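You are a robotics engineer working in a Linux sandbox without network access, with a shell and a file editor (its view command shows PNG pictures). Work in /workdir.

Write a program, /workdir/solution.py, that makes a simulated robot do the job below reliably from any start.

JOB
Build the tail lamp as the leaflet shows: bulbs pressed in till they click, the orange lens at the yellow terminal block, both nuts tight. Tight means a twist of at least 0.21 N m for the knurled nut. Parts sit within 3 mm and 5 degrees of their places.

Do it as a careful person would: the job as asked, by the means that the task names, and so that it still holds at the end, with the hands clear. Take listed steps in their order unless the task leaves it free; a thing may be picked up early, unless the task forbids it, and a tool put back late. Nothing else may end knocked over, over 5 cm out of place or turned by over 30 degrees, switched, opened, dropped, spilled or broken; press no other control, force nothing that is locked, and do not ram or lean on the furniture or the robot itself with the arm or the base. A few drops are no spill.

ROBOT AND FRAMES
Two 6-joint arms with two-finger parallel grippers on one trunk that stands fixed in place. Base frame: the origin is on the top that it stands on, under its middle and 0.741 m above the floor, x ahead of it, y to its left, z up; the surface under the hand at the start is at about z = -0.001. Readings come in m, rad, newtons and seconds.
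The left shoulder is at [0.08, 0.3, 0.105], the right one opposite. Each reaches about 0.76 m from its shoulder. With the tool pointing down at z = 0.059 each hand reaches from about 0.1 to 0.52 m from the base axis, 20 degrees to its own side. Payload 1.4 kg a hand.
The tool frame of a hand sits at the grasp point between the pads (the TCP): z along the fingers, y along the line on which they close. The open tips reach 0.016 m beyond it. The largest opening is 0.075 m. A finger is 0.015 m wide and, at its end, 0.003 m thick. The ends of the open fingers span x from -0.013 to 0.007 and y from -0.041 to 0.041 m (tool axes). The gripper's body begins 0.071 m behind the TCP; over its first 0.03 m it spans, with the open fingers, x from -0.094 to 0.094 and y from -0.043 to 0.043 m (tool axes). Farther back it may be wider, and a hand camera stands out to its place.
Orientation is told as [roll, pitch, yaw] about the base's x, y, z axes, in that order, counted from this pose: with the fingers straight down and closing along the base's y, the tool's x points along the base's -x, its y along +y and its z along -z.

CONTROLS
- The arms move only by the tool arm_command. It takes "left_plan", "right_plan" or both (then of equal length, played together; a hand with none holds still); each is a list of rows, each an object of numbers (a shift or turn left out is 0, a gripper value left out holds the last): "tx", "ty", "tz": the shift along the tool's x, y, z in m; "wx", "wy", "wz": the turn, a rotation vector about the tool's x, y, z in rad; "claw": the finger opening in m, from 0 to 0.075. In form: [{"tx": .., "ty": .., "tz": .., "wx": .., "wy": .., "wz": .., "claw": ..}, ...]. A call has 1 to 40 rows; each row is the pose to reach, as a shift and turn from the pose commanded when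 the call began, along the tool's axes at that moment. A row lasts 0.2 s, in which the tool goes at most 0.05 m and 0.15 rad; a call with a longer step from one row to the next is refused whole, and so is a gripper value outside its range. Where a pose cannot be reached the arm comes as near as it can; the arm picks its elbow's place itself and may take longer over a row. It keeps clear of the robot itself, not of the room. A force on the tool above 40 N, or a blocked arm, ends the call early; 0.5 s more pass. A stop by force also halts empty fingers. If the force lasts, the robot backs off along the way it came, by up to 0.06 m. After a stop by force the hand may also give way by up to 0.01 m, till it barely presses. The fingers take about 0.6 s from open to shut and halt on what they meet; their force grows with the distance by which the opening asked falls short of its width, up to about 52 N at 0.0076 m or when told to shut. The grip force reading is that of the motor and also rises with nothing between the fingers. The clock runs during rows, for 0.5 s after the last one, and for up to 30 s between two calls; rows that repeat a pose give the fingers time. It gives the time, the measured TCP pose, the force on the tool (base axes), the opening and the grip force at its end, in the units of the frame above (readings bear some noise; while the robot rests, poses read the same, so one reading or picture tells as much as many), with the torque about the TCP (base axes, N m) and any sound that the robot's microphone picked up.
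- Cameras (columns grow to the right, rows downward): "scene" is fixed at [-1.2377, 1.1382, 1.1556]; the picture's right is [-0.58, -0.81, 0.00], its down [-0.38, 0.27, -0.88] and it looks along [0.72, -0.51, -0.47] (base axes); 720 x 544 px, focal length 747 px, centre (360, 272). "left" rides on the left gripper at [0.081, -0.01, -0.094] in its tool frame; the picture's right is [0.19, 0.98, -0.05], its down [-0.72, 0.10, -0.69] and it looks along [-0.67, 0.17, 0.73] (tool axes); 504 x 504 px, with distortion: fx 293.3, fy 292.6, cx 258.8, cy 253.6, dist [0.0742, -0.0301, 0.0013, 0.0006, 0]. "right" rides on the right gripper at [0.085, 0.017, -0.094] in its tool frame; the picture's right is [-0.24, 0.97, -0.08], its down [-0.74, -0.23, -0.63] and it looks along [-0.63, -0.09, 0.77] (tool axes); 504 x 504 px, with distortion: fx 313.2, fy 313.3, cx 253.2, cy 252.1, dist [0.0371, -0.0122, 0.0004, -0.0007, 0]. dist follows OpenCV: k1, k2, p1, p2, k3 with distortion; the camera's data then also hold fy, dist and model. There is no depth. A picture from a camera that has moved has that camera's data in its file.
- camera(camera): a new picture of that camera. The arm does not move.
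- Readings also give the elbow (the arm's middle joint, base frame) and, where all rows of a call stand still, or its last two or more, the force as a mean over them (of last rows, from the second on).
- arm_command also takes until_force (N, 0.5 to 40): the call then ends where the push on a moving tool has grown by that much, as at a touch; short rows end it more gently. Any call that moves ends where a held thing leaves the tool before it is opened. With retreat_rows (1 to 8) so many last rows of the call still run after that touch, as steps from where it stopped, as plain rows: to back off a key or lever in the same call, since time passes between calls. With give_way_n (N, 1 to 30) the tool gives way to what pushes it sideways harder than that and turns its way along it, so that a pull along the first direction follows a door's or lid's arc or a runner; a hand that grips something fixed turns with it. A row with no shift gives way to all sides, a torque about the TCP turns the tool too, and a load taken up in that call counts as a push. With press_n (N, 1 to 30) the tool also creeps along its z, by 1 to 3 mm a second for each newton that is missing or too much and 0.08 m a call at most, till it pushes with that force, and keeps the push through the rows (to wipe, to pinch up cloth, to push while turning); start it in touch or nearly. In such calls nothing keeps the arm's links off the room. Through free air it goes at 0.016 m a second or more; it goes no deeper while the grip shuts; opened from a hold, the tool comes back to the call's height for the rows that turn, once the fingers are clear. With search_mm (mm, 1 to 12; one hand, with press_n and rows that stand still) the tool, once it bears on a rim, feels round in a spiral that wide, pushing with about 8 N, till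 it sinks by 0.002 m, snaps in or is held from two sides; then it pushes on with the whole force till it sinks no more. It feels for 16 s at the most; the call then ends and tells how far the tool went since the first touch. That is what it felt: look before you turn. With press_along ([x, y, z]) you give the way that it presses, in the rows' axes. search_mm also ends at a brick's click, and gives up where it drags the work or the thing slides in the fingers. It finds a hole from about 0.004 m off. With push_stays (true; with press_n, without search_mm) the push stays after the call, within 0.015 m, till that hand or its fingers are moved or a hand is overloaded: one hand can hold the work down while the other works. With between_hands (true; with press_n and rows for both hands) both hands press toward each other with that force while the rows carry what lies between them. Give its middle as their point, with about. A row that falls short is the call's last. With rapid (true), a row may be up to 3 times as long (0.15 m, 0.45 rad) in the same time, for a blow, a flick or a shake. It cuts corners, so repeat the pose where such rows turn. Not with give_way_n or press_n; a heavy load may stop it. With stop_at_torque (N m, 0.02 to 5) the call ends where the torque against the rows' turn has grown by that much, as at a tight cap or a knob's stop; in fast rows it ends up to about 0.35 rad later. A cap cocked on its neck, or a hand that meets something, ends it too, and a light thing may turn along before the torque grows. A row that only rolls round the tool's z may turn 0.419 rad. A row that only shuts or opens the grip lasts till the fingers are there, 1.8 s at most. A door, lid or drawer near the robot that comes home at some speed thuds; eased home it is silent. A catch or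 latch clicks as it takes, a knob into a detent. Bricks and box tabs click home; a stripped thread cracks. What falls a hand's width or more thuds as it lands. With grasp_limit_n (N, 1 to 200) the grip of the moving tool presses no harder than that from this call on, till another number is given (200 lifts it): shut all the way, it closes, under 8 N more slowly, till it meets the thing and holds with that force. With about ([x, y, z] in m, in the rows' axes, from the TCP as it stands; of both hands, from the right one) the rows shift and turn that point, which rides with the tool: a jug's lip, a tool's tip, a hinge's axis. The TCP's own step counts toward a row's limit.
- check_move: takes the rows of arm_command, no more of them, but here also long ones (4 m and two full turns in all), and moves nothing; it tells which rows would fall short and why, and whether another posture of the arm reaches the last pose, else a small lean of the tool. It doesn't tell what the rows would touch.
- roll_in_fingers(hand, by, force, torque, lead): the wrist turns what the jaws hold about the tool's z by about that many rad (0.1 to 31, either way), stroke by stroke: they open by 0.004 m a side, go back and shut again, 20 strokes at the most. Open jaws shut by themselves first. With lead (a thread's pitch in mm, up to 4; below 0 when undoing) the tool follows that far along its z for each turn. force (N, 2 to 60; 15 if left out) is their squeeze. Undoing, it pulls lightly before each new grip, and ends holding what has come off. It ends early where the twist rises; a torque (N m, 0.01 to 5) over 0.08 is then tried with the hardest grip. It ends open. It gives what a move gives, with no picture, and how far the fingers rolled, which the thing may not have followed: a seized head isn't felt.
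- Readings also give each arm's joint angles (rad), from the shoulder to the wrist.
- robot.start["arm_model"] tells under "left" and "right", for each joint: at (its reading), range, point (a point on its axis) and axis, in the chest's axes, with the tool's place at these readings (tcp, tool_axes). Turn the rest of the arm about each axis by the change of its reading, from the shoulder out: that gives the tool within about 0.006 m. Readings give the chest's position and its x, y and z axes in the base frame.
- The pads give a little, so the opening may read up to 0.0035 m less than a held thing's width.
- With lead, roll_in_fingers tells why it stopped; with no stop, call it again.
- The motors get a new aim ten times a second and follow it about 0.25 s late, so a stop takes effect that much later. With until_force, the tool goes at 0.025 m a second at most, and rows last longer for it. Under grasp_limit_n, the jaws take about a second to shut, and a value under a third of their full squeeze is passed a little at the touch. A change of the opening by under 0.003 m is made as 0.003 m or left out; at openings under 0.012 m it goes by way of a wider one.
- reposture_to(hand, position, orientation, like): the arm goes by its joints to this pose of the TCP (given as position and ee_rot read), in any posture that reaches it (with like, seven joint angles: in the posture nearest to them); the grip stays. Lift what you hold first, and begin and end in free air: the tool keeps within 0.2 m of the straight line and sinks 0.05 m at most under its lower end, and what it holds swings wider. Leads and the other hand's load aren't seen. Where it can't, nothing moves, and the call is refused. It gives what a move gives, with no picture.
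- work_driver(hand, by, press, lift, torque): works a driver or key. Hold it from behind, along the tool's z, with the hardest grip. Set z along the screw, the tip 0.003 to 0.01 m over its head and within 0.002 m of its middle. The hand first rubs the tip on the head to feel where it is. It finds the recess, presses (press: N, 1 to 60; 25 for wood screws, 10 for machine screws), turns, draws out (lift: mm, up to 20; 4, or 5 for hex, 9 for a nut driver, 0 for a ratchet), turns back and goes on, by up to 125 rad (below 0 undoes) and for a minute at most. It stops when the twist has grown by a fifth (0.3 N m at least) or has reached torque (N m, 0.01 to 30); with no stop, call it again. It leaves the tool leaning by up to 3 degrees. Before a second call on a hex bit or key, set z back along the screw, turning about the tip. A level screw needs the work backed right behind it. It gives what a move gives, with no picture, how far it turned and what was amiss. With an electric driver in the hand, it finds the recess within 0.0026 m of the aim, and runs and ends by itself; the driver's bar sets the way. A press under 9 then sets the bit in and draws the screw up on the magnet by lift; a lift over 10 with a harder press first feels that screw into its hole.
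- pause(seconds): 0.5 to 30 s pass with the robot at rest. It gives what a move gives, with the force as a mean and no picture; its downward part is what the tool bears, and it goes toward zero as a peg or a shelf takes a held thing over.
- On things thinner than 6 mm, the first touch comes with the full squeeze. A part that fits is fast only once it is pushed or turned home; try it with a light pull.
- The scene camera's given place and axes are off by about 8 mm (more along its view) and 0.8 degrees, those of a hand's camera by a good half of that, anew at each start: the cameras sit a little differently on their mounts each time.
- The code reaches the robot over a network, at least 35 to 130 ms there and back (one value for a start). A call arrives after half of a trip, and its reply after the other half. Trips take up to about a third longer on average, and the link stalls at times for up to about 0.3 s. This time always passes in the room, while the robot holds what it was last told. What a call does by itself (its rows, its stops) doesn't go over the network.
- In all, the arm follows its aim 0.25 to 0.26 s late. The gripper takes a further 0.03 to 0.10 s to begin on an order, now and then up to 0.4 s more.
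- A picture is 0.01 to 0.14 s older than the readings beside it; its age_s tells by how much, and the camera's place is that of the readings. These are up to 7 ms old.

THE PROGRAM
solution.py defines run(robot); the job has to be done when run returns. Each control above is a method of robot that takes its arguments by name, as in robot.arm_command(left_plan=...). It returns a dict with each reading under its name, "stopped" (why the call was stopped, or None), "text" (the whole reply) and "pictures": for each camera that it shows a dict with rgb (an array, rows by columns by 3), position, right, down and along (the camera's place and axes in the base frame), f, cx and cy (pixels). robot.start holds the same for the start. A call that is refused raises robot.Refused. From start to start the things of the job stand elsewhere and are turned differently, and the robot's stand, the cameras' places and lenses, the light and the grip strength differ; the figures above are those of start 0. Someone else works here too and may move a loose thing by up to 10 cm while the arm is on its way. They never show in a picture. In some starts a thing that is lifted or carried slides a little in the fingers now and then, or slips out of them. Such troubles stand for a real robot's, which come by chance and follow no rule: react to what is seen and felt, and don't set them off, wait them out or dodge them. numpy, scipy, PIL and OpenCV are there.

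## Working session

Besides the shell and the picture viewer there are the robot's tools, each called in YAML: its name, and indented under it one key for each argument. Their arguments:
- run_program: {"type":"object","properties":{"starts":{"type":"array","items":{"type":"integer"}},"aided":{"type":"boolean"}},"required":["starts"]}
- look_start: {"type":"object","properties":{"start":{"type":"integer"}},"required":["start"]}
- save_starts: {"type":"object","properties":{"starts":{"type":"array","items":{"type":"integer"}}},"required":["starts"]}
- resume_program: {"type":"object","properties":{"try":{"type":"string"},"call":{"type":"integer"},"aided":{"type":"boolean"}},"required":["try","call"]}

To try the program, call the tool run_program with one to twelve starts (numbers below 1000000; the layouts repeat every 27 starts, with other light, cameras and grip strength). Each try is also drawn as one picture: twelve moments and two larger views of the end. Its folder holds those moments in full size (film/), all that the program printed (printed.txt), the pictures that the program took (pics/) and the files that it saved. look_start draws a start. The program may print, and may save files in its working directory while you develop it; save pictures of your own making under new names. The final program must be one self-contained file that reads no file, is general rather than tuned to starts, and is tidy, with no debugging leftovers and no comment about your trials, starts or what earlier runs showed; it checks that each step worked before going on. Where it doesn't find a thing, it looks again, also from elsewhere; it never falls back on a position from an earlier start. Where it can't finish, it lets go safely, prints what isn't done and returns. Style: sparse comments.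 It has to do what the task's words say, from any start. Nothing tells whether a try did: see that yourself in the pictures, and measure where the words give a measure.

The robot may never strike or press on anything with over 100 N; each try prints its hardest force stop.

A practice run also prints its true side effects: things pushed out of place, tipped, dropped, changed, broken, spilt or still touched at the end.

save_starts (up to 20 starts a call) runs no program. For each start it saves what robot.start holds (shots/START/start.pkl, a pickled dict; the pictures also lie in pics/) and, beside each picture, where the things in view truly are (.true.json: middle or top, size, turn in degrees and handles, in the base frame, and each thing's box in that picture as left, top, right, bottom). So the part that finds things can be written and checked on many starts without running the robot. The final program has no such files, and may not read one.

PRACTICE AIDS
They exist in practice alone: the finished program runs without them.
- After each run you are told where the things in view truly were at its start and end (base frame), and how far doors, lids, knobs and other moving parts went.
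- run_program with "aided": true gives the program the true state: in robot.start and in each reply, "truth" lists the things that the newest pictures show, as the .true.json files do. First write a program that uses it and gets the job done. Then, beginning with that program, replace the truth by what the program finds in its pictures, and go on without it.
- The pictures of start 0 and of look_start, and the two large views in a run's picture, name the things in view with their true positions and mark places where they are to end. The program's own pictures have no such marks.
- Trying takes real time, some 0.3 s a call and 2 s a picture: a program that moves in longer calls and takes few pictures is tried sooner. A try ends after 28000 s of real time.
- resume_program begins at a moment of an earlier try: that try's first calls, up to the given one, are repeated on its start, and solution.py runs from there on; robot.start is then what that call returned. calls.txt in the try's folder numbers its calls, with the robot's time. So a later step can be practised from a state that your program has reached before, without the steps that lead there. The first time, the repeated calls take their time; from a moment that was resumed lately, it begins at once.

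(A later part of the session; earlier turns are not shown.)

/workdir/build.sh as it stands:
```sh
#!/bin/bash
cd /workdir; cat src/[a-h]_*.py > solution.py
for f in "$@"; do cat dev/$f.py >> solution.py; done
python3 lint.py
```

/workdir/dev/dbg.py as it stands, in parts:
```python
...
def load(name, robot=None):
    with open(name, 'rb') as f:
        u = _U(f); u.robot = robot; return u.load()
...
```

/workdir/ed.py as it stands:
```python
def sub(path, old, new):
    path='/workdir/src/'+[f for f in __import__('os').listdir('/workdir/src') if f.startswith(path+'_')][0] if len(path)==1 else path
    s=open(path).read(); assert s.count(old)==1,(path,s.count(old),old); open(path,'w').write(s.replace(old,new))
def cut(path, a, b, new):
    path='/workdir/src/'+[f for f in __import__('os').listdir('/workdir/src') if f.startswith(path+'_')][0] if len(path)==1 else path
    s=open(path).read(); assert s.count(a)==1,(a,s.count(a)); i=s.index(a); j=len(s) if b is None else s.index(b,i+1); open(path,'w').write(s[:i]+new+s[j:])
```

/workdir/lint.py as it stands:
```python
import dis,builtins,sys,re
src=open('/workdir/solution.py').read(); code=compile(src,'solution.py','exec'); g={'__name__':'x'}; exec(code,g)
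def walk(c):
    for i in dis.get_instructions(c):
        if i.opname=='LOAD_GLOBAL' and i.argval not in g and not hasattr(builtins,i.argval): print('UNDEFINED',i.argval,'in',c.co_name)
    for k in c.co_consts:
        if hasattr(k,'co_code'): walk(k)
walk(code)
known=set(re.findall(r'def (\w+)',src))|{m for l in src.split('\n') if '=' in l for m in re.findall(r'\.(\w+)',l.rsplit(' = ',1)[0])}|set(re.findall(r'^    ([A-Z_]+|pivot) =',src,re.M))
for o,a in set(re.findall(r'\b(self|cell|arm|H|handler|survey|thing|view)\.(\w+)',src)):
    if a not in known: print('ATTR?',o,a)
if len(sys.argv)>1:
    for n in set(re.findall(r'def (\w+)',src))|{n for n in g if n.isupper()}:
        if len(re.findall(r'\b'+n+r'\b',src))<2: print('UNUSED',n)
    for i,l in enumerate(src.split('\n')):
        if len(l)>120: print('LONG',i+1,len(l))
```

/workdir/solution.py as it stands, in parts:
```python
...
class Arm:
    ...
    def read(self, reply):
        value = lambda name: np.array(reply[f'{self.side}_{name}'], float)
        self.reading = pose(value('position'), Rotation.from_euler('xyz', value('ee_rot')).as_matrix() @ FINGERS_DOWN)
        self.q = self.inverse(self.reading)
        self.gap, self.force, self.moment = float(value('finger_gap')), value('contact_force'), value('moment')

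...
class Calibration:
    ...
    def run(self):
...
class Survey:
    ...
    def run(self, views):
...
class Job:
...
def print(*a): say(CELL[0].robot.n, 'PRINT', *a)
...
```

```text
    c = self.cell; say(c.robot.n, 'SEARCH', name, [t.pivot * 1e3 for t in r], np.array(sorted([m for m, _ in SEEN])[::-1][:wanted + 2]), f'cpu {time.process_time():.0f}'); SEEN.clear()
                   ~~~^^^^^^^^^^^^^^^^^^^^^^^^^^^^^^^^^^^^^^^^^^^^^^^^^^^^^^^^^^^^^^^^^^^^^^^^^^^^^^^^^^^^^^^^^^^^^^^^^^^^^^^^^^^^^^^^^^^^^^^^^^^^^^^^^^^^^^^^^^^^^^^^^^^^
  File "solution.py", line 1971, in say
    with open('log.txt', 'a') as f: print(*a, file=f)
                                    ~~~~~^^^^^^^^^^^^
TypeError: print() got an unexpected keyword argument 'file'

During handling of the above exception, another exception occurred:

Traceback (most recent call last):
  File "solution.py", line 2090, in run
    except Exception: say('EXC', traceback.format_exc())
                      ~~~^^^^^^^^^^^^^^^^^^^^^^^^^^^^^^^
  File "solution.py", line 1971, in say
    with open('log.txt', 'a') as f: print(*a, file=f)
                                    ~~~~~^^^^^^^^^^^^
TypeError: print() got an unexpected keyword argument 'file'

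start 169: the program crashed; ended at 97 s after 77 calls; force stops 0; side effects: none; picture: runs/037_start169/film.png
truly, at the start (base frame, m): lamp housing middle [0.25, 0.168, 0.026], turned -91.0 degrees; reflector plate middle [0.234, -0.27, 0.012], turned -91.0 degrees; cork gasket middle [0.316, -0.272, 0.013], turned 89.0 degrees; lamp bezel middle [0.399, -0.273, 0.011], turned -90.0 degrees; orange lens middle [0.335, 0.045, 0.013], turned 32.0 degrees; red lens middle [0.456, 0.286, 0.01], turned -131.0 degrees; white lens middle [0.343, 0.171, 0.013], turned 56.0 degrees; push-in bulb middle [0.322, 0.337, 0.017], turned 26.0 degrees; push-in bulb middle [0.36, 0.302, 0.01], turned -25.0 degrees; knurled nut middle [0.403, 0.439, 0.001], turned 44.0 degrees; lamp board middle [0.32, 0.233, 0.001], turned -91.0 degrees; plate board middle [0.311, -0.272, 0.001], turned -91.0 degrees; tail lamp leaflet middle [0.611, 0.089, 0.125], turned -91.0 degrees; cab roof middle [0.209, -0.12, -0.237], turned -91.0 degrees
truly, at the end (base frame, m): lamp housing middle [0.25, 0.168, 0.026], turned -91.0 degrees; reflector plate middle [0.234, -0.27, 0.012], turned -91.0 degrees; cork gasket middle [0.316, -0.272, 0.013], turned 89.0 degrees; lamp bezel middle [0.399, -0.273, 0.011], turned -90.0 degrees; orange lens middle [0.335, 0.045, 0.013], turned 32.0 degrees; red lens middle [0.456, 0.286, 0.01], turned -131.0 degrees; white lens middle [0.343, 0.171, 0.013], turned 56.0 degrees; push-in bulb middle [0.259, 0.36, 0.017], turned 51.0 degrees; push-in bulb middle [0.322, 0.337, 0.017], turned 26.0 degrees; push-in bulb middle [0.36, 0.302, 0.01], turned -25.0 degrees; knurled nut middle [0.224, 0.408, 0.008], turned -65.0 degrees; knurled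 nut middle [0.403, 0.439, 0.001], turned 44.0 degrees; plate board middle [0.311, -0.272, 0.001], turned -91.0 degrees; lamp board middle [0.32, 0.233, 0.001], turned -91.0 degrees; cab roof middle [0.209, -0.12, -0.237], turned -91.0 degrees
Traceback (most recent call last):
  File "solution.py", line 2089, in run
    try: _run(Spy(robot))
         ~~~~^^^^^^^^^^^^
  File "solution.py", line 1930, in run
    job.prepare()
    ~~~~~~~~~~~^^
  File "solution.py", line 2003, in g
    r = f(self, *a, **k); after(self, r, *a, **k); return r
  File "solution.py", line 1880, in prepare
    Survey(self.cell).run([view for view, *_ in calibration.sightings])
    ~~~~~~~~~~~~~~~~~~~~~^^^^^^^^^^^^^^^^^^^^^^^^^^^^^^^^^^^^^^^^^^^^^^
  File "solution.py", line 1355, in run
    self.find_plates(PLATES, cell.board.at([505, 10, 10]))
    ~~~~~~~~~~~~~~~~^^^^^^^^^^^^^^^^^^^^^^^^^^^^^^^^^^^^^^
  File "solution.py", line 1369, in find_plates
    missing = [name for name in missing if not self.search(name, self.places(middle, (0.18, 0.12)), [view])]
                                               ~~~~~~~~~~~^^^^^^^^^^^^^^^^^^^^^^^^^^^^^^^^^^^^^^^^^^^^^^^^^
  File "solution.py", line 2003, in g
    r = f(self, *a, **k); after(self, r, *a, **k); return r
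                          ~~~~~^^^^^^^^^^^^^^^^^^
  File "solution.py", line 2058, in _search
    c = self.cell; say(c.robot.n, 'SEARCH', name, [t.pivot * 1e3 for t in r], np.array(sorted([m for m, _ in SEEN])[::-1][:wanted + 2]), f'cpu {time.process_time():.0f}'); SEEN.clear()
                   ~~~^^^^^^^^^^^^^^^^^^^^^^^^^^^^^^^^^^^^^^^^^^^^^^^^^^^^^^^^^^^^^^^^^^^^^^^^^^^^^^^^^^^^^^^^^^^^^^^^^^^^^^^^^^^^^^^^^^^^^^^^^^^^^^^^^^^^^^^^^^^^^^^^^^^^
  File "solution.py", line 1971, in say
    with open('log.txt', 'a') as f: print(*a, file=f)
                                    ~~~~~^^^^^^^^^^^^
TypeError: print() got an unexpected keyword argument 'file'

During handling of the above exception, another exception occurred:

Traceback (most recent call last):
  File "solution.py", line 2090, in run
    except Exception: say('EXC', traceback.format_exc())
                      ~~~^^^^^^^^^^^^^^^^^^^^^^^^^^^^^^^
  File "solution.py", line 1971, in say
    with open('log.txt', 'a') as f: print(*a, file=f)
                                    ~~~~~^^^^^^^^^^^^
TypeError: print() got an unexpected keyword argument 'file'

start 170: the program crashed; ended at 127 s after 90 calls; force stops 0; side effects: none; picture: runs/037_start170/film.png
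truly, at the start (base frame, m): lamp housing middle [0.217, 0.119, 0.03], turned -90.0 degrees; reflector plate middle [0.207, -0.318, 0.015], turned -90.0 degrees; cork gasket middle [0.291, -0.323, 0.016], turned -92.0 degrees; lamp bezel middle [0.372, -0.319, 0.014], turned 90.0 degrees; orange lens middle [0.315, 0.122, 0.017], turned -4.0 degrees; red lens middle [0.427, 0.229, 0.014], turned 137.0 degrees; push-in bulb middle [0.225, 0.316, 0.021], turned 131.0 degrees; push-in bulb middle [0.289, 0.292, 0.021], turned 21.0 degrees; push-in bulb middle [0.338, 0.323, 0.013], turned 79.0 degrees; knurled nut middle [0.278, 0.347, 0.011], turned 155.0 degrees; knurled nut middle [0.428, 0.349, 0.004], turned 142.0 degrees; plate board middle [0.284, -0.319, 0.004], turned -90.0 degrees; lamp board middle [0.288, 0.186, 0.004], turned -90.0 degrees; tail lamp leaflet middle [0.576, -0.036, 0.129], turned -90.0 degrees
truly, at the end (base frame, m): lamp housing middle [0.217, 0.119, 0.03], turned -90.0 degrees; reflector plate middle [0.207, -0.318, 0.015], turned -90.0 degrees; cork gasket middle [0.291, -0.323, 0.016], turned -92.0 degrees; lamp bezel middle [0.372, -0.319, 0.014], turned 90.0 degrees; orange lens middle [0.315, 0.122, 0.017], turned -4.0 degrees; red lens middle [0.427, 0.229, 0.014], turned 137.0 degrees; white lens middle [0.327, 0.03, 0.017], turned -13.0 degrees; push-in bulb middle [0.225, 0.316, 0.021], turned 131.0 degrees; push-in bulb middle [0.289, 0.292, 0.021], turned 21.0 degrees; push-in bulb middle [0.338, 0.323, 0.013], turned 79.0 degrees; knurled nut middle [0.278, 0.347, 0.011], turned 155.0 degrees; knurled nut middle [0.428, 0.349, 0.004], turned 142.0 degrees; plate board middle [0.284, -0.319, 0.004], turned -90.0 degrees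; lamp board middle [0.288, 0.186, 0.004], turned -90.0 degrees; tail lamp leaflet middle [0.576, -0.036, 0.129], turned -90.0 degrees
Traceback (most recent call last):
  File "solution.py", line 2089, in run
    try: _run(Spy(robot))
         ~~~~^^^^^^^^^^^^
  File "solution.py", line 1930, in run
    job.prepare()
    ~~~~~~~~~~~^^
  File "solution.py", line 2003, in g
    r = f(self, *a, **k); after(self, r, *a, **k); return r
  File "solution.py", line 1880, in prepare
    Survey(self.cell).run([view for view, *_ in calibration.sightings])
    ~~~~~~~~~~~~~~~~~~~~~^^^^^^^^^^^^^^^^^^^^^^^^^^^^^^^^^^^^^^^^^^^^^^
  File "solution.py", line 1355, in run
    self.find_plates(PLATES, cell.board.at([505, 10, 10]))
    ~~~~~~~~~~~~~~~~^^^^^^^^^^^^^^^^^^^^^^^^^^^^^^^^^^^^^^
  File "solution.py", line 1369, in find_plates
    missing = [name for name in missing if not self.search(name, self.places(middle, (0.18, 0.12)), [view])]
                                               ~~~~~~~~~~~^^^^^^^^^^^^^^^^^^^^^^^^^^^^^^^^^^^^^^^^^^^^^^^^^
  File "solution.py", line 2003, in g
    r = f(self, *a, **k); after(self, r, *a, **k); return r
                          ~~~~~^^^^^^^^^^^^^^^^^^
  File "solution.py", line 2058, in _search
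    c = self.cell; say(c.robot.n, 'SEARCH', name, [t.pivot * 1e3 for t in r], np.array(sorted([m for m, _ in SEEN])[::-1][:wanted + 2]), f'cpu {time.process_time():.0f}'); SEEN.clear()
                   ~~~^^^^^^^^^^^^^^^^^^^^^^^^^^^^^^^^^^^^^^^^^^^^^^^^^^^^^^^^^^^^^^^^^^^^^^^^^^^^^^^^^^^^^^^^^^^^^^^^^^^^^^^^^^^^^^^^^^^^^^^^^^^^^^^^^^^^^^^^^^^^^^^^^^^^
  File "solution.py", line 1971, in say
    with open('log.txt', 'a') as f: print(*a, file=f)
                                    ~~~~~^^^^^^^^^^^^
TypeError: print() got an unexpected keyword argument 'file'

During handling of the above exception, another exception occurred:

Traceback (most recent call last):
  File "solution.py", line 2090, in run
    except Exception: say('EXC', traceback.format_exc())
                      ~~~^^^^^^^^^^^^^^^^^^^^^^^^^^^^^^^
  File "solution.py", line 1971, in say
    with open('log.txt', 'a') as f: print(*a, file=f)
                                    ~~~~~^^^^^^^^^^^^
TypeError: print() got an unexpected keyword argument 'file'

start 171: the program crashed; ended at 110 s after 75 calls; force stops 0; side effects: none; picture: runs/037_start171/film.png
truly, at the start (base frame, m): lamp housing middle [0.25, 0.132, 0.032], turned -89.0 degrees; reflector plate middle [0.25, -0.307, 0.02], turned -89.0 degrees; cork gasket middle [0.335, -0.304, 0.02], turned 92.0 degrees; lamp bezel middle [0.411, -0.304, 0.019], turned 91.0 degrees; white lens middle [0.348, 0.189, 0.019], turned -157.0 degrees; push-in bulb middle [0.264, 0.302, 0.023], turned 133.0 degrees; push-in bulb middle [0.335, 0.283, 0.016], turned -169.0 degrees; push-in bulb middle [0.451, 0.253, 0.011], turned -61.0 degrees; knurled nut middle [0.291, 0.357, 0.014], turned 73.0 degrees; knurled nut middle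 [0.42, 0.358, 0.014], turned -144.0 degrees; plate board middle [0.326, -0.306, 0.008], turned -89.0 degrees; lamp board middle [0.317, 0.199, 0.007], turned -89.0 degrees; tail lamp leaflet middle [0.611, -0.016, 0.131], turned -89.0 degrees
truly, at the end (base frame, m): lamp housing middle [0.25, 0.132, 0.032], turned -89.0 degrees; reflector plate middle [0.25, -0.307, 0.02], turned -89.0 degrees; cork gasket middle [0.335, -0.304, 0.02], turned 92.0 degrees; lamp bezel middle [0.411, -0.304, 0.019], turned 91.0 degrees; orange lens middle [0.342, 0.069, 0.019], turned 64.0 degrees; red lens middle [0.356, 0.125, 0.019], turned 49.0 degrees; white lens middle [0.348, 0.189, 0.019], turned -157.0 degrees; push-in bulb middle [0.264, 0.302, 0.023], turned 133.0 degrees; push-in bulb middle [0.335, 0.283, 0.016], turned -169.0 degrees; knurled nut middle [0.291, 0.357, 0.014], turned 73.0 degrees; knurled nut middle [0.42, 0.358, 0.014], turned -144.0 degrees; plate board middle [0.326, -0.306, 0.008], turned -89.0 degrees; lamp board middle [0.317, 0.199, 0.007], turned -89.0 degrees
Traceback (most recent call last):
  File "solution.py", line 2089, in run
    try: _run(Spy(robot))
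         ~~~~^^^^^^^^^^^^
  File "solution.py", line 1930, in run
    job.prepare()
    ~~~~~~~~~~~^^
  File "solution.py", line 2003, in g
    r = f(self, *a, **k); after(self, r, *a, **k); return r
  File "solution.py", line 1880, in prepare
    Survey(self.cell).run([view for view, *_ in calibration.sightings])
    ~~~~~~~~~~~~~~~~~~~~~^^^^^^^^^^^^^^^^^^^^^^^^^^^^^^^^^^^^^^^^^^^^^^
  File "solution.py", line 1355, in run
    self.find_plates(PLATES, cell.board.at([505, 10, 10]))
    ~~~~~~~~~~~~~~~~^^^^^^^^^^^^^^^^^^^^^^^^^^^^^^^^^^^^^^
  File "solution.py", line 1369, in find_plates
    missing = [name for name in missing if not self.search(name, self.places(middle, (0.18, 0.12)), [view])]
                                               ~~~~~~~~~~~^^^^^^^^^^^^^^^^^^^^^^^^^^^^^^^^^^^^^^^^^^^^^^^^^
  File "solution.py", line 2003, in g
    r = f(self, *a, **k); after(self, r, *a, **k); return r
                          ~~~~~^^^^^^^^^^^^^^^^^^
  File "solution.py", line 2058, in _search
    c = self.cell; say(c.robot.n, 'SEARCH', name, [t.pivot * 1e3 for t in r], np.array(sorted([m for m, _ in SEEN])[::-1][:wanted + 2]), f'cpu {time.process_time():.0f}'); SEEN.clear()
                   ~~~^^^^^^^^^^^^^^^^^^^^^^^^^^^^^^^^^^^^^^^^^^^^^^^^^^^^^^^^^^^^^^^^^^^^^^^^^^^^^^^^^^^^^^^^^^^^^^^^^^^^^^^^^^^^^^^^^^^^^^^^^^^^^^^^^^^^^^^^^^^^^^^^^^^^
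  File "solution.py", line 1971, in say
    with open('log.txt', 'a') as f: print(*a, file=f)
                                    ~~~~~^^^^^^^^^^^^
TypeError: print() got an unexpected keyword argument 'file'

During handling of the above exception, another exception occurred:

Traceback (most recent call last):
  File "solution.py", line 2090, in run
    except Exception: say('EXC', traceback.format_exc())
                      ~~~^^^^^^^^^^^^^^^^^^^^^^^^^^^^^^^
  File "solution.py", line 1971, in say
    with open('log.txt', 'a') as f: print(*a, file=f)
                                    ~~~~~^^^^^^^^^^^^
TypeError: print() got an unexpected keyword argument 'file'

start 172: the program crashed; ended at 94 s after 77 calls; force stops 0; side effects: none; picture: runs/037_start172/film.png
truly, at the start (base frame, m): lamp housing middle [0.236, 0.144, 0.026], turned -93.0 degrees; reflector plate middle [0.209, -0.296, 0.014], turned -93.0 degrees; cork gasket middle [0.284, -0.3, 0.015], turned 87.0 degrees; lamp bezel middle [0.371, -0.299, 0.013], turned 91.0 degrees; orange lens middle [0.367, 0.056, 0.014], turned 74.0 degrees; red lens middle [0.444, 0.265, 0.011], turned 5.0 degrees; white lens middle [0.361, 0.165, 0.014], turned 157.0 degrees; push-in bulb middle [0.326, 0.275, 0.01], turned 80.0 degrees; push-in bulb middle [0.451, 0.351, 0.003], turned 3.0 degrees; knurled nut middle [0.325, 0.377, 0.008], turned 63.0 degrees; knurled nut middle [0.388, 0.381, 0.008], turned -50.0 degrees; plate board middle [0.28, -0.299, 0.003], turned -93.0 degrees; lamp board middle [0.307, 0.205, 0.001], turned -93.0 degrees; tail lamp leaflet middle [0.584, -0.054, 0.126], turned -94.0 degrees
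truly, at the end (base frame, m): lamp housing middle [0.236, 0.144, 0.026], turned -93.0 degrees; reflector plate middle [0.209, -0.296, 0.014], turned -93.0 degrees; cork gasket middle [0.284, -0.3, 0.015], turned 87.0 degrees; lamp bezel middle [0.371, -0.299, 0.013], turned 91.0 degrees; orange lens middle [0.367, 0.056, 0.014], turned 74.0 degrees; red lens middle [0.444, 0.265, 0.011], turned 5.0 degrees; white lens middle [0.361, 0.165, 0.014], turned 157.0 degrees; push-in bulb middle [0.262, 0.309, 0.018], turned 98.0 degrees; push-in bulb middle [0.326, 0.275, 0.01], turned 80.0 degrees; push-in bulb middle [0.451, 0.351, 0.003], turned 3.0 degrees; knurled nut middle [0.325, 0.377, 0.008], turned 63.0 degrees; knurled nut middle [0.388, 0.381, 0.008], turned -50.0 degrees; plate board middle [0.28, -0.299, 0.003], turned -93.0 degrees; lamp board middle [0.307, 0.205, 0.001], turned -93.0 degrees; tail lamp leaflet middle [0.584, -0.054, 0.126], turned -94.0 degrees
Traceback (most recent call last):
  File "solution.py", line 2089, in run
    try: _run(Spy(robot))
         ~~~~^^^^^^^^^^^^
  File "solution.py", line 1930, in run
    job.prepare()
    ~~~~~~~~~~~^^
  File "solution.py", line 2003, in g
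    r = f(self, *a, **k); after(self, r, *a, **k); return r
  File "solution.py", line 1880, in prepare
    Survey(self.cell).run([view for view, *_ in calibration.sightings])
    ~~~~~~~~~~~~~~~~~~~~~^^^^^^^^^^^^^^^^^^^^^^^^^^^^^^^^^^^^^^^^^^^^^^
  File "solution.py", line 1355, in run
    self.find_plates(PLATES, cell.board.at([505, 10, 10]))
    ~~~~~~~~~~~~~~~~^^^^^^^^^^^^^^^^^^^^^^^^^^^^^^^^^^^^^^
  File "solution.py", line 1369, in find_plates
    missing = [name for name in missing if not self.search(name, self.places(middle, (0.18, 0.12)), [view])]
                                               ~~~~~~~~~~~^^^^^^^^^^^^^^^^^^^^^^^^^^^^^^^^^^^^^^^^^^^^^^^^^
  File "solution.py", line 2003, in g
    r = f(self, *a, **k); after(self, r, *a, **k); return r
                          ~~~~~^^^^^^^^^^^^^^^^^^
  File "solution.py", line 2058, in _search
    c = self.cell; say(c.robot.n, 'SEARCH', name, [t.pivot * 1e3 for t in r], np.array(sorted([m for m, _ in SEEN])[::-1][:wanted + 2]), f'cpu {time.process_time():.0f}'); SEEN.clear()
                   ~~~^^^^^^^^^^^^^^^^^^^^^^^^^^^^^^^^^^^^^^^^^^^^^^^^^^^^^^^^^^^^^^^^^^^^^^^^^^^^^^^^^^^^^^^^^^^^^^^^^^^^^^^^^^^^^^^^^^^^^^^^^^^^^^^^^^^^^^^^^^^^^^^^^^^^
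  File "solution.py", line 1971, in say
    with open('log.txt', 'a') as f: print(*a, file=f)
                                    ~~~~~^^^^^^^^^^^^
TypeError: print() got an unexpected keyword argument 'file'

During handling of the above exception, another exception occurred:

Traceback (most recent call last):
  File "solution.py", line 2090, in run
    except Exception: say('EXC', traceback.format_exc())
                      ~~~^^^^^^^^^^^^^^^^^^^^^^^^^^^^^^^
  File "solution.py", line 1971, in say
    with open('log.txt', 'a') as f: print(*a, file=f)
                                    ~~~~~^^^^^^^^^^^^
TypeError: print() got an unexpected keyword argument 'file'

start 173: the program crashed; ended at 109 s after 75 calls; force stops 0; side effects: none; picture: runs/037_start173/film.png
truly, at the start (base frame, m): lamp housing middle [0.245, 0.147, 0.037], turned -91.0 degrees; reflector plate middle [0.24, -0.283, 0.019], turned -91.0 degrees; cork gasket middle [0.319, -0.286, 0.02], turned 89.0 degrees; lamp bezel middle [0.4, -0.286, 0.018], turned 89.0 degrees; orange lens middle [0.45, 0.263, 0.022], turned -64.0 degrees; red lens middle [0.375, 0.069, 0.022], turned -72.0 degrees; white lens middle [0.385, 0.136, 0.022], turned -15.0 degrees; push-in bulb middle [0.281, 0.377, 0.018], turned -20.0 degrees; push-in bulb middle [0.307, 0.315, 0.018], turned -29.0 degrees; push-in bulb middle [0.414, 0.343, 0.018], turned 106.0 degrees; knurled nut middle [0.33, 0.394, 0.016], turned -97.0 degrees; plate board middle [0.315, -0.285, 0.008], turned -91.0 degrees; lamp board middle [0.324, 0.22, 0.008], turned -91.0 degrees; tail lamp leaflet middle [0.61, -0.019, 0.131], turned -90.0 degrees
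truly, at the end (base frame, m): lamp housing middle [0.245, 0.147, 0.037], turned -91.0 degrees; reflector plate middle [0.24, -0.283, 0.019], turned -91.0 degrees; cork gasket middle [0.319, -0.286, 0.02], turned 89.0 degrees; lamp bezel middle [0.4, -0.286, 0.018], turned 89.0 degrees; orange lens middle [0.45, 0.263, 0.022], turned -64.0 degrees; red lens middle [0.375, 0.069, 0.022], turned -72.0 degrees; white lens middle [0.385, 0.136, 0.022], turned -15.0 degrees; push-in bulb middle [0.281, 0.377, 0.018], turned -20.0 degrees; push-in bulb middle [0.307, 0.315, 0.018], turned -29.0 degrees; push-in bulb middle [0.414, 0.343, 0.018], turned 106.0 degrees; knurled nut middle [0.224, 0.404, 0.016], turned 90.0 degrees; knurled nut middle [0.33, 0.394, 0.016], turned -97.0 degrees; plate board middle [0.315, -0.285, 0.008], turned -91.0 degrees; lamp board middle [0.324, 0.22, 0.008], turned -91.0 degrees; tail lamp leaflet middle [0.61, -0.019, 0.131], turned -90.0 degrees
Traceback (most recent call last):
  File "solution.py", line 2089, in run
    try: _run(Spy(robot))
         ~~~~^^^^^^^^^^^^
  File "solution.py", line 1930, in run
    job.prepare()
    ~~~~~~~~~~~^^
  File "solution.py", line 2003, in g
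    r = f(self, *a, **k); after(self, r, *a, **k); return r
  File "solution.py", line 1880, in prepare
    Survey(self.cell).run([view for view, *_ in calibration.sightings])
    ~~~~~~~~~~~~~~~~~~~~~^^^^^^^^^^^^^^^^^^^^^^^^^^^^^^^^^^^^^^^^^^^^^^
  File "solution.py", line 1355, in run
    self.find_plates(PLATES, cell.board.at([505, 10, 10]))
    ~~~~~~~~~~~~~~~~^^^^^^^^^^^^^^^^^^^^^^^^^^^^^^^^^^^^^^
  File "solution.py", line 1369, in find_plates
    missing = [name for name in missing if not self.search(name, self.places(middle, (0.18, 0.12)), [view])]
                                               ~~~~~~~~~~~^^^^^^^^^^^^^^^^^^^^^^^^^^^^^^^^^^^^^^^^^^^^^^^^^
  File "solution.py", line 2003, in g
    r = f(self, *a, **k); after(self, r, *a, **k); return r
                          ~~~~~^^^^^^^^^^^^^^^^^^
  File "solution.py", line 2058, in _search
    c = self.cell; say(c.robot.n, 'SEARCH', name, [t.pivot * 1e3 for t in r], np.array(sorted([m for m, _ in SEEN])[::-1][:wanted + 2]), f'cpu {time.process_time():.0f}'); SEEN.clear()
                   ~~~^^^^^^^^^^^^^^^^^^^^^^^^^^^^^^^^^^^^^^^^^^^^^^^^^^^^^^^^^^^^^^^^^^^^^^^^^^^^^^^^^^^^^^^^^^^^^^^^^^^^^^^^^^^^^^^^^^^^^^^^^^^^^^^^^^^^^^^^^^^^^^^^^^^^
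  File "solution.py", line 1971, in say
    with open('log.txt', 'a') as f: print(*a, file=f)
                                    ~~~~~^^^^^^^^^^^^
TypeError: print() got an unexpected keyword argument 'file'

During handling of the above exception, another exception occurred:

Traceback (most recent call last):
  File "solution.py", line 2090, in run
    except Exception: say('EXC', traceback.format_exc())
                      ~~~^^^^^^^^^^^^^^^^^^^^^^^^^^^^^^^
  File "solution.py", line 1971, in say
    with open('log.txt', 'a') as f: print(*a, file=f)
                                    ~~~~~^^^^^^^^^^^^
TypeError: print() got an unexpected keyword argument 'file'

start 174: the program crashed; ended at 112 s after 75 calls; force stops 0; side effects: none; picture: runs/037_start174/film.png
truly, at the start (base frame, m): lamp housing middle [0.251, 0.252, 0.029], turned -86.0 degrees; reflector plate middle [0.276, -0.179, 0.012], turned -86.0 degrees; cork gasket middle [0.36, -0.172, 0.013], turned 95.0 degrees; lamp bezel middle [0.442, -0.169, 0.01], turned 94.0 degrees; orange lens middle [0.392, 0.339, 0.015], turned -142.0 degrees; red lens middle [0.366, 0.238, 0.015], turned 126.0 degrees; white lens middle [0.382, 0.159, 0.015], turned 158.0 degrees; push-in bulb middle [0.327, 0.404, 0.011], turned 24.0 degrees; push-in bulb middle [0.437, 0.44, 0.011], turned 122.0 degrees; knurled nut middle [0.342, 0.497, 0.009], turned -96.0 degrees; lamp board middle [0.323, 0.33, 0.001], turned -86.0 degrees; plate board middle [0.354, -0.174, 0.001], turned -86.0 degrees; tail lamp leaflet middle [0.619, 0.156, 0.124], turned -84.0 degrees
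truly, at the end (base frame, m): lamp housing middle [0.251, 0.252, 0.029], turned -86.0 degrees; reflector plate middle [0.276, -0.179, 0.012], turned -86.0 degrees; cork gasket middle [0.36, -0.172, 0.013], turned 95.0 degrees; lamp bezel middle [0.442, -0.169, 0.01], turned 94.0 degrees; orange lens middle [0.392, 0.339, 0.015], turned -142.0 degrees; red lens middle [0.366, 0.238, 0.015], turned 126.0 degrees; white lens middle [0.382, 0.159, 0.015], turned 158.0 degrees; push-in bulb middle [0.258, 0.442, 0.019], turned 171.0 degrees; push-in bulb middle [0.327, 0.404, 0.011], turned 24.0 degrees; push-in bulb middle [0.437, 0.44, 0.011], turned 122.0 degrees; knurled nut middle [0.342, 0.497, 0.009], turned -96.0 degrees; plate board middle [0.354, -0.174, 0.001], turned -86.0 degrees; lamp board middle [0.323, 0.33, 0.001], turned -86.0 degrees
Traceback (most recent call last):
  File "solution.py", line 2089, in run
    try: _run(Spy(robot))
         ~~~~^^^^^^^^^^^^
  File "solution.py", line 1930, in run
    job.prepare()
    ~~~~~~~~~~~^^
  File "solution.py", line 2003, in g
    r = f(self, *a, **k); after(self, r, *a, **k); return r
  File "solution.py", line 1880, in prepare
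    Survey(self.cell).run([view for view, *_ in calibration.sightings])
    ~~~~~~~~~~~~~~~~~~~~~^^^^^^^^^^^^^^^^^^^^^^^^^^^^^^^^^^^^^^^^^^^^^^
  File "solution.py", line 1355, in run
    self.find_plates(PLATES, cell.board.at([505, 10, 10]))
    ~~~~~~~~~~~~~~~~^^^^^^^^^^^^^^^^^^^^^^^^^^^^^^^^^^^^^^
  File "solution.py", line 1369, in find_plates
    missing = [name for name in missing if not self.search(name, self.places(middle, (0.18, 0.12)), [view])]
                                               ~~~~~~~~~~~^^^^^^^^^^^^^^^^^^^^^^^^^^^^^^^^^^^^^^^^^^^^^^^^^
  File "solution.py", line 2003, in g
    r = f(self, *a, **k); after(self, r, *a, **k); return r
                          ~~~~~^^^^^^^^^^^^^^^^^^
  File "solution.py", line 2058, in _search
    c = self.cell; say(c.robot.n, 'SEARCH', name, [t.pivot * 1e3 for t in r], np.array(sorted([m for m, _ in SEEN])[::-1][:wanted + 2]), f'cpu {time.process_time():.0f}'); SEEN.clear()
                   ~~~^^^^^^^^^^^^^^^^^^^^^^^^^^^^^^^^^^^^^^^^^^^^^^^^^^^^^^^^^^^^^^^^^^^^^^^^^^^^^^^^^^^^^^^^^^^^^^^^^^^^^^^^^^^^^^^^^^^^^^^^^^^^^^^^^^^^^^^^^^^^^^^^^^^^
  File "solution.py", line 1971, in say
    with open('log.txt', 'a') as f: print(*a, file=f)
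                                    ~~~~~^^^^^^^^^^^^
TypeError: print() got an unexpected keyword argument 'file'

During handling of the above exception, another exception occurred:

Traceback (most recent call last):
  File "solution.py", line 2090, in run
    except Exception: say('EXC', traceback.format_exc())
                      ~~~^^^^^^^^^^^^^^^^^^^^^^^^^^^^^^^
  File "solution.py", line 1971, in say
    with open('log.txt', 'a') as f: print(*a, file=f)
                                    ~~~~~^^^^^^^^^^^^
TypeError: print() got an unexpected keyword argument 'file'
```

```bash
cd /workdir; ./sm 037
```

```text
== 037_start162 steps 0 obs 0 
== 037_start164 steps 0 obs 0 
== 037_start165 steps 0 obs 0 
== 037_start166 steps 0 obs 0 
== 037_start167 steps 0 obs 0 
== 037_start168 steps 0 obs 0 
== 037_start169 steps 0 obs 0 
== 037_start170 steps 0 obs 0 
== 037_start171 steps 0 obs 0 
== 037_start172 steps 0 obs 0 
== 037_start173 steps 0 obs 0 
== 037_start174 steps 0 obs 0 
```

```bash
cd /workdir && python3 - <<'EOF'
from ed import *
sub('/workdir/dev/dbg.py',"print(*a, file=f)","f.write(' '.join(map(str, a)) + '\\n')")
EOF
rm -rf runs/037_*; ./build.sh dbg hooks r_p5; mkdir -p /tmp/smoke && cd /tmp/smoke && rm -f log.txt && cat > /workdir/smoke.py <<'EOF'
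import runpy, pickle, os
os.makedirs('/tmp/smoke', exist_ok=True); os.chdir('/tmp/smoke'); open('log.txt','w')
class R:
    class Refused(Exception): pass
    start = pickle.load(open('/workdir/shots/1/start.pkl','rb'))
    def check_move(self, **k): return {'text': 'ok'}
    def arm_command(self, **k): raise self.Refused('smoke')
    camera = arm_command
runpy.run_path('/workdir/solution.py')['run'](R())
print(open('log.txt').read()[-700:])
EOF
OMP_NUM_THREADS=1 python3 /workdir/smoke.py
```

```text
2 PRINT Stopped: smoke.
3 PRINT While withdrawing: smoke.
4 PRINT While withdrawing: smoke.
5 PRINT While withdrawing: smoke.
6 PRINT While withdrawing: smoke.
6 PRINT Not done: reflector, bulb, bulb, bulb, gasket, orange lens, red lens, white lens, bezel, nut, nut
cpu 0
```

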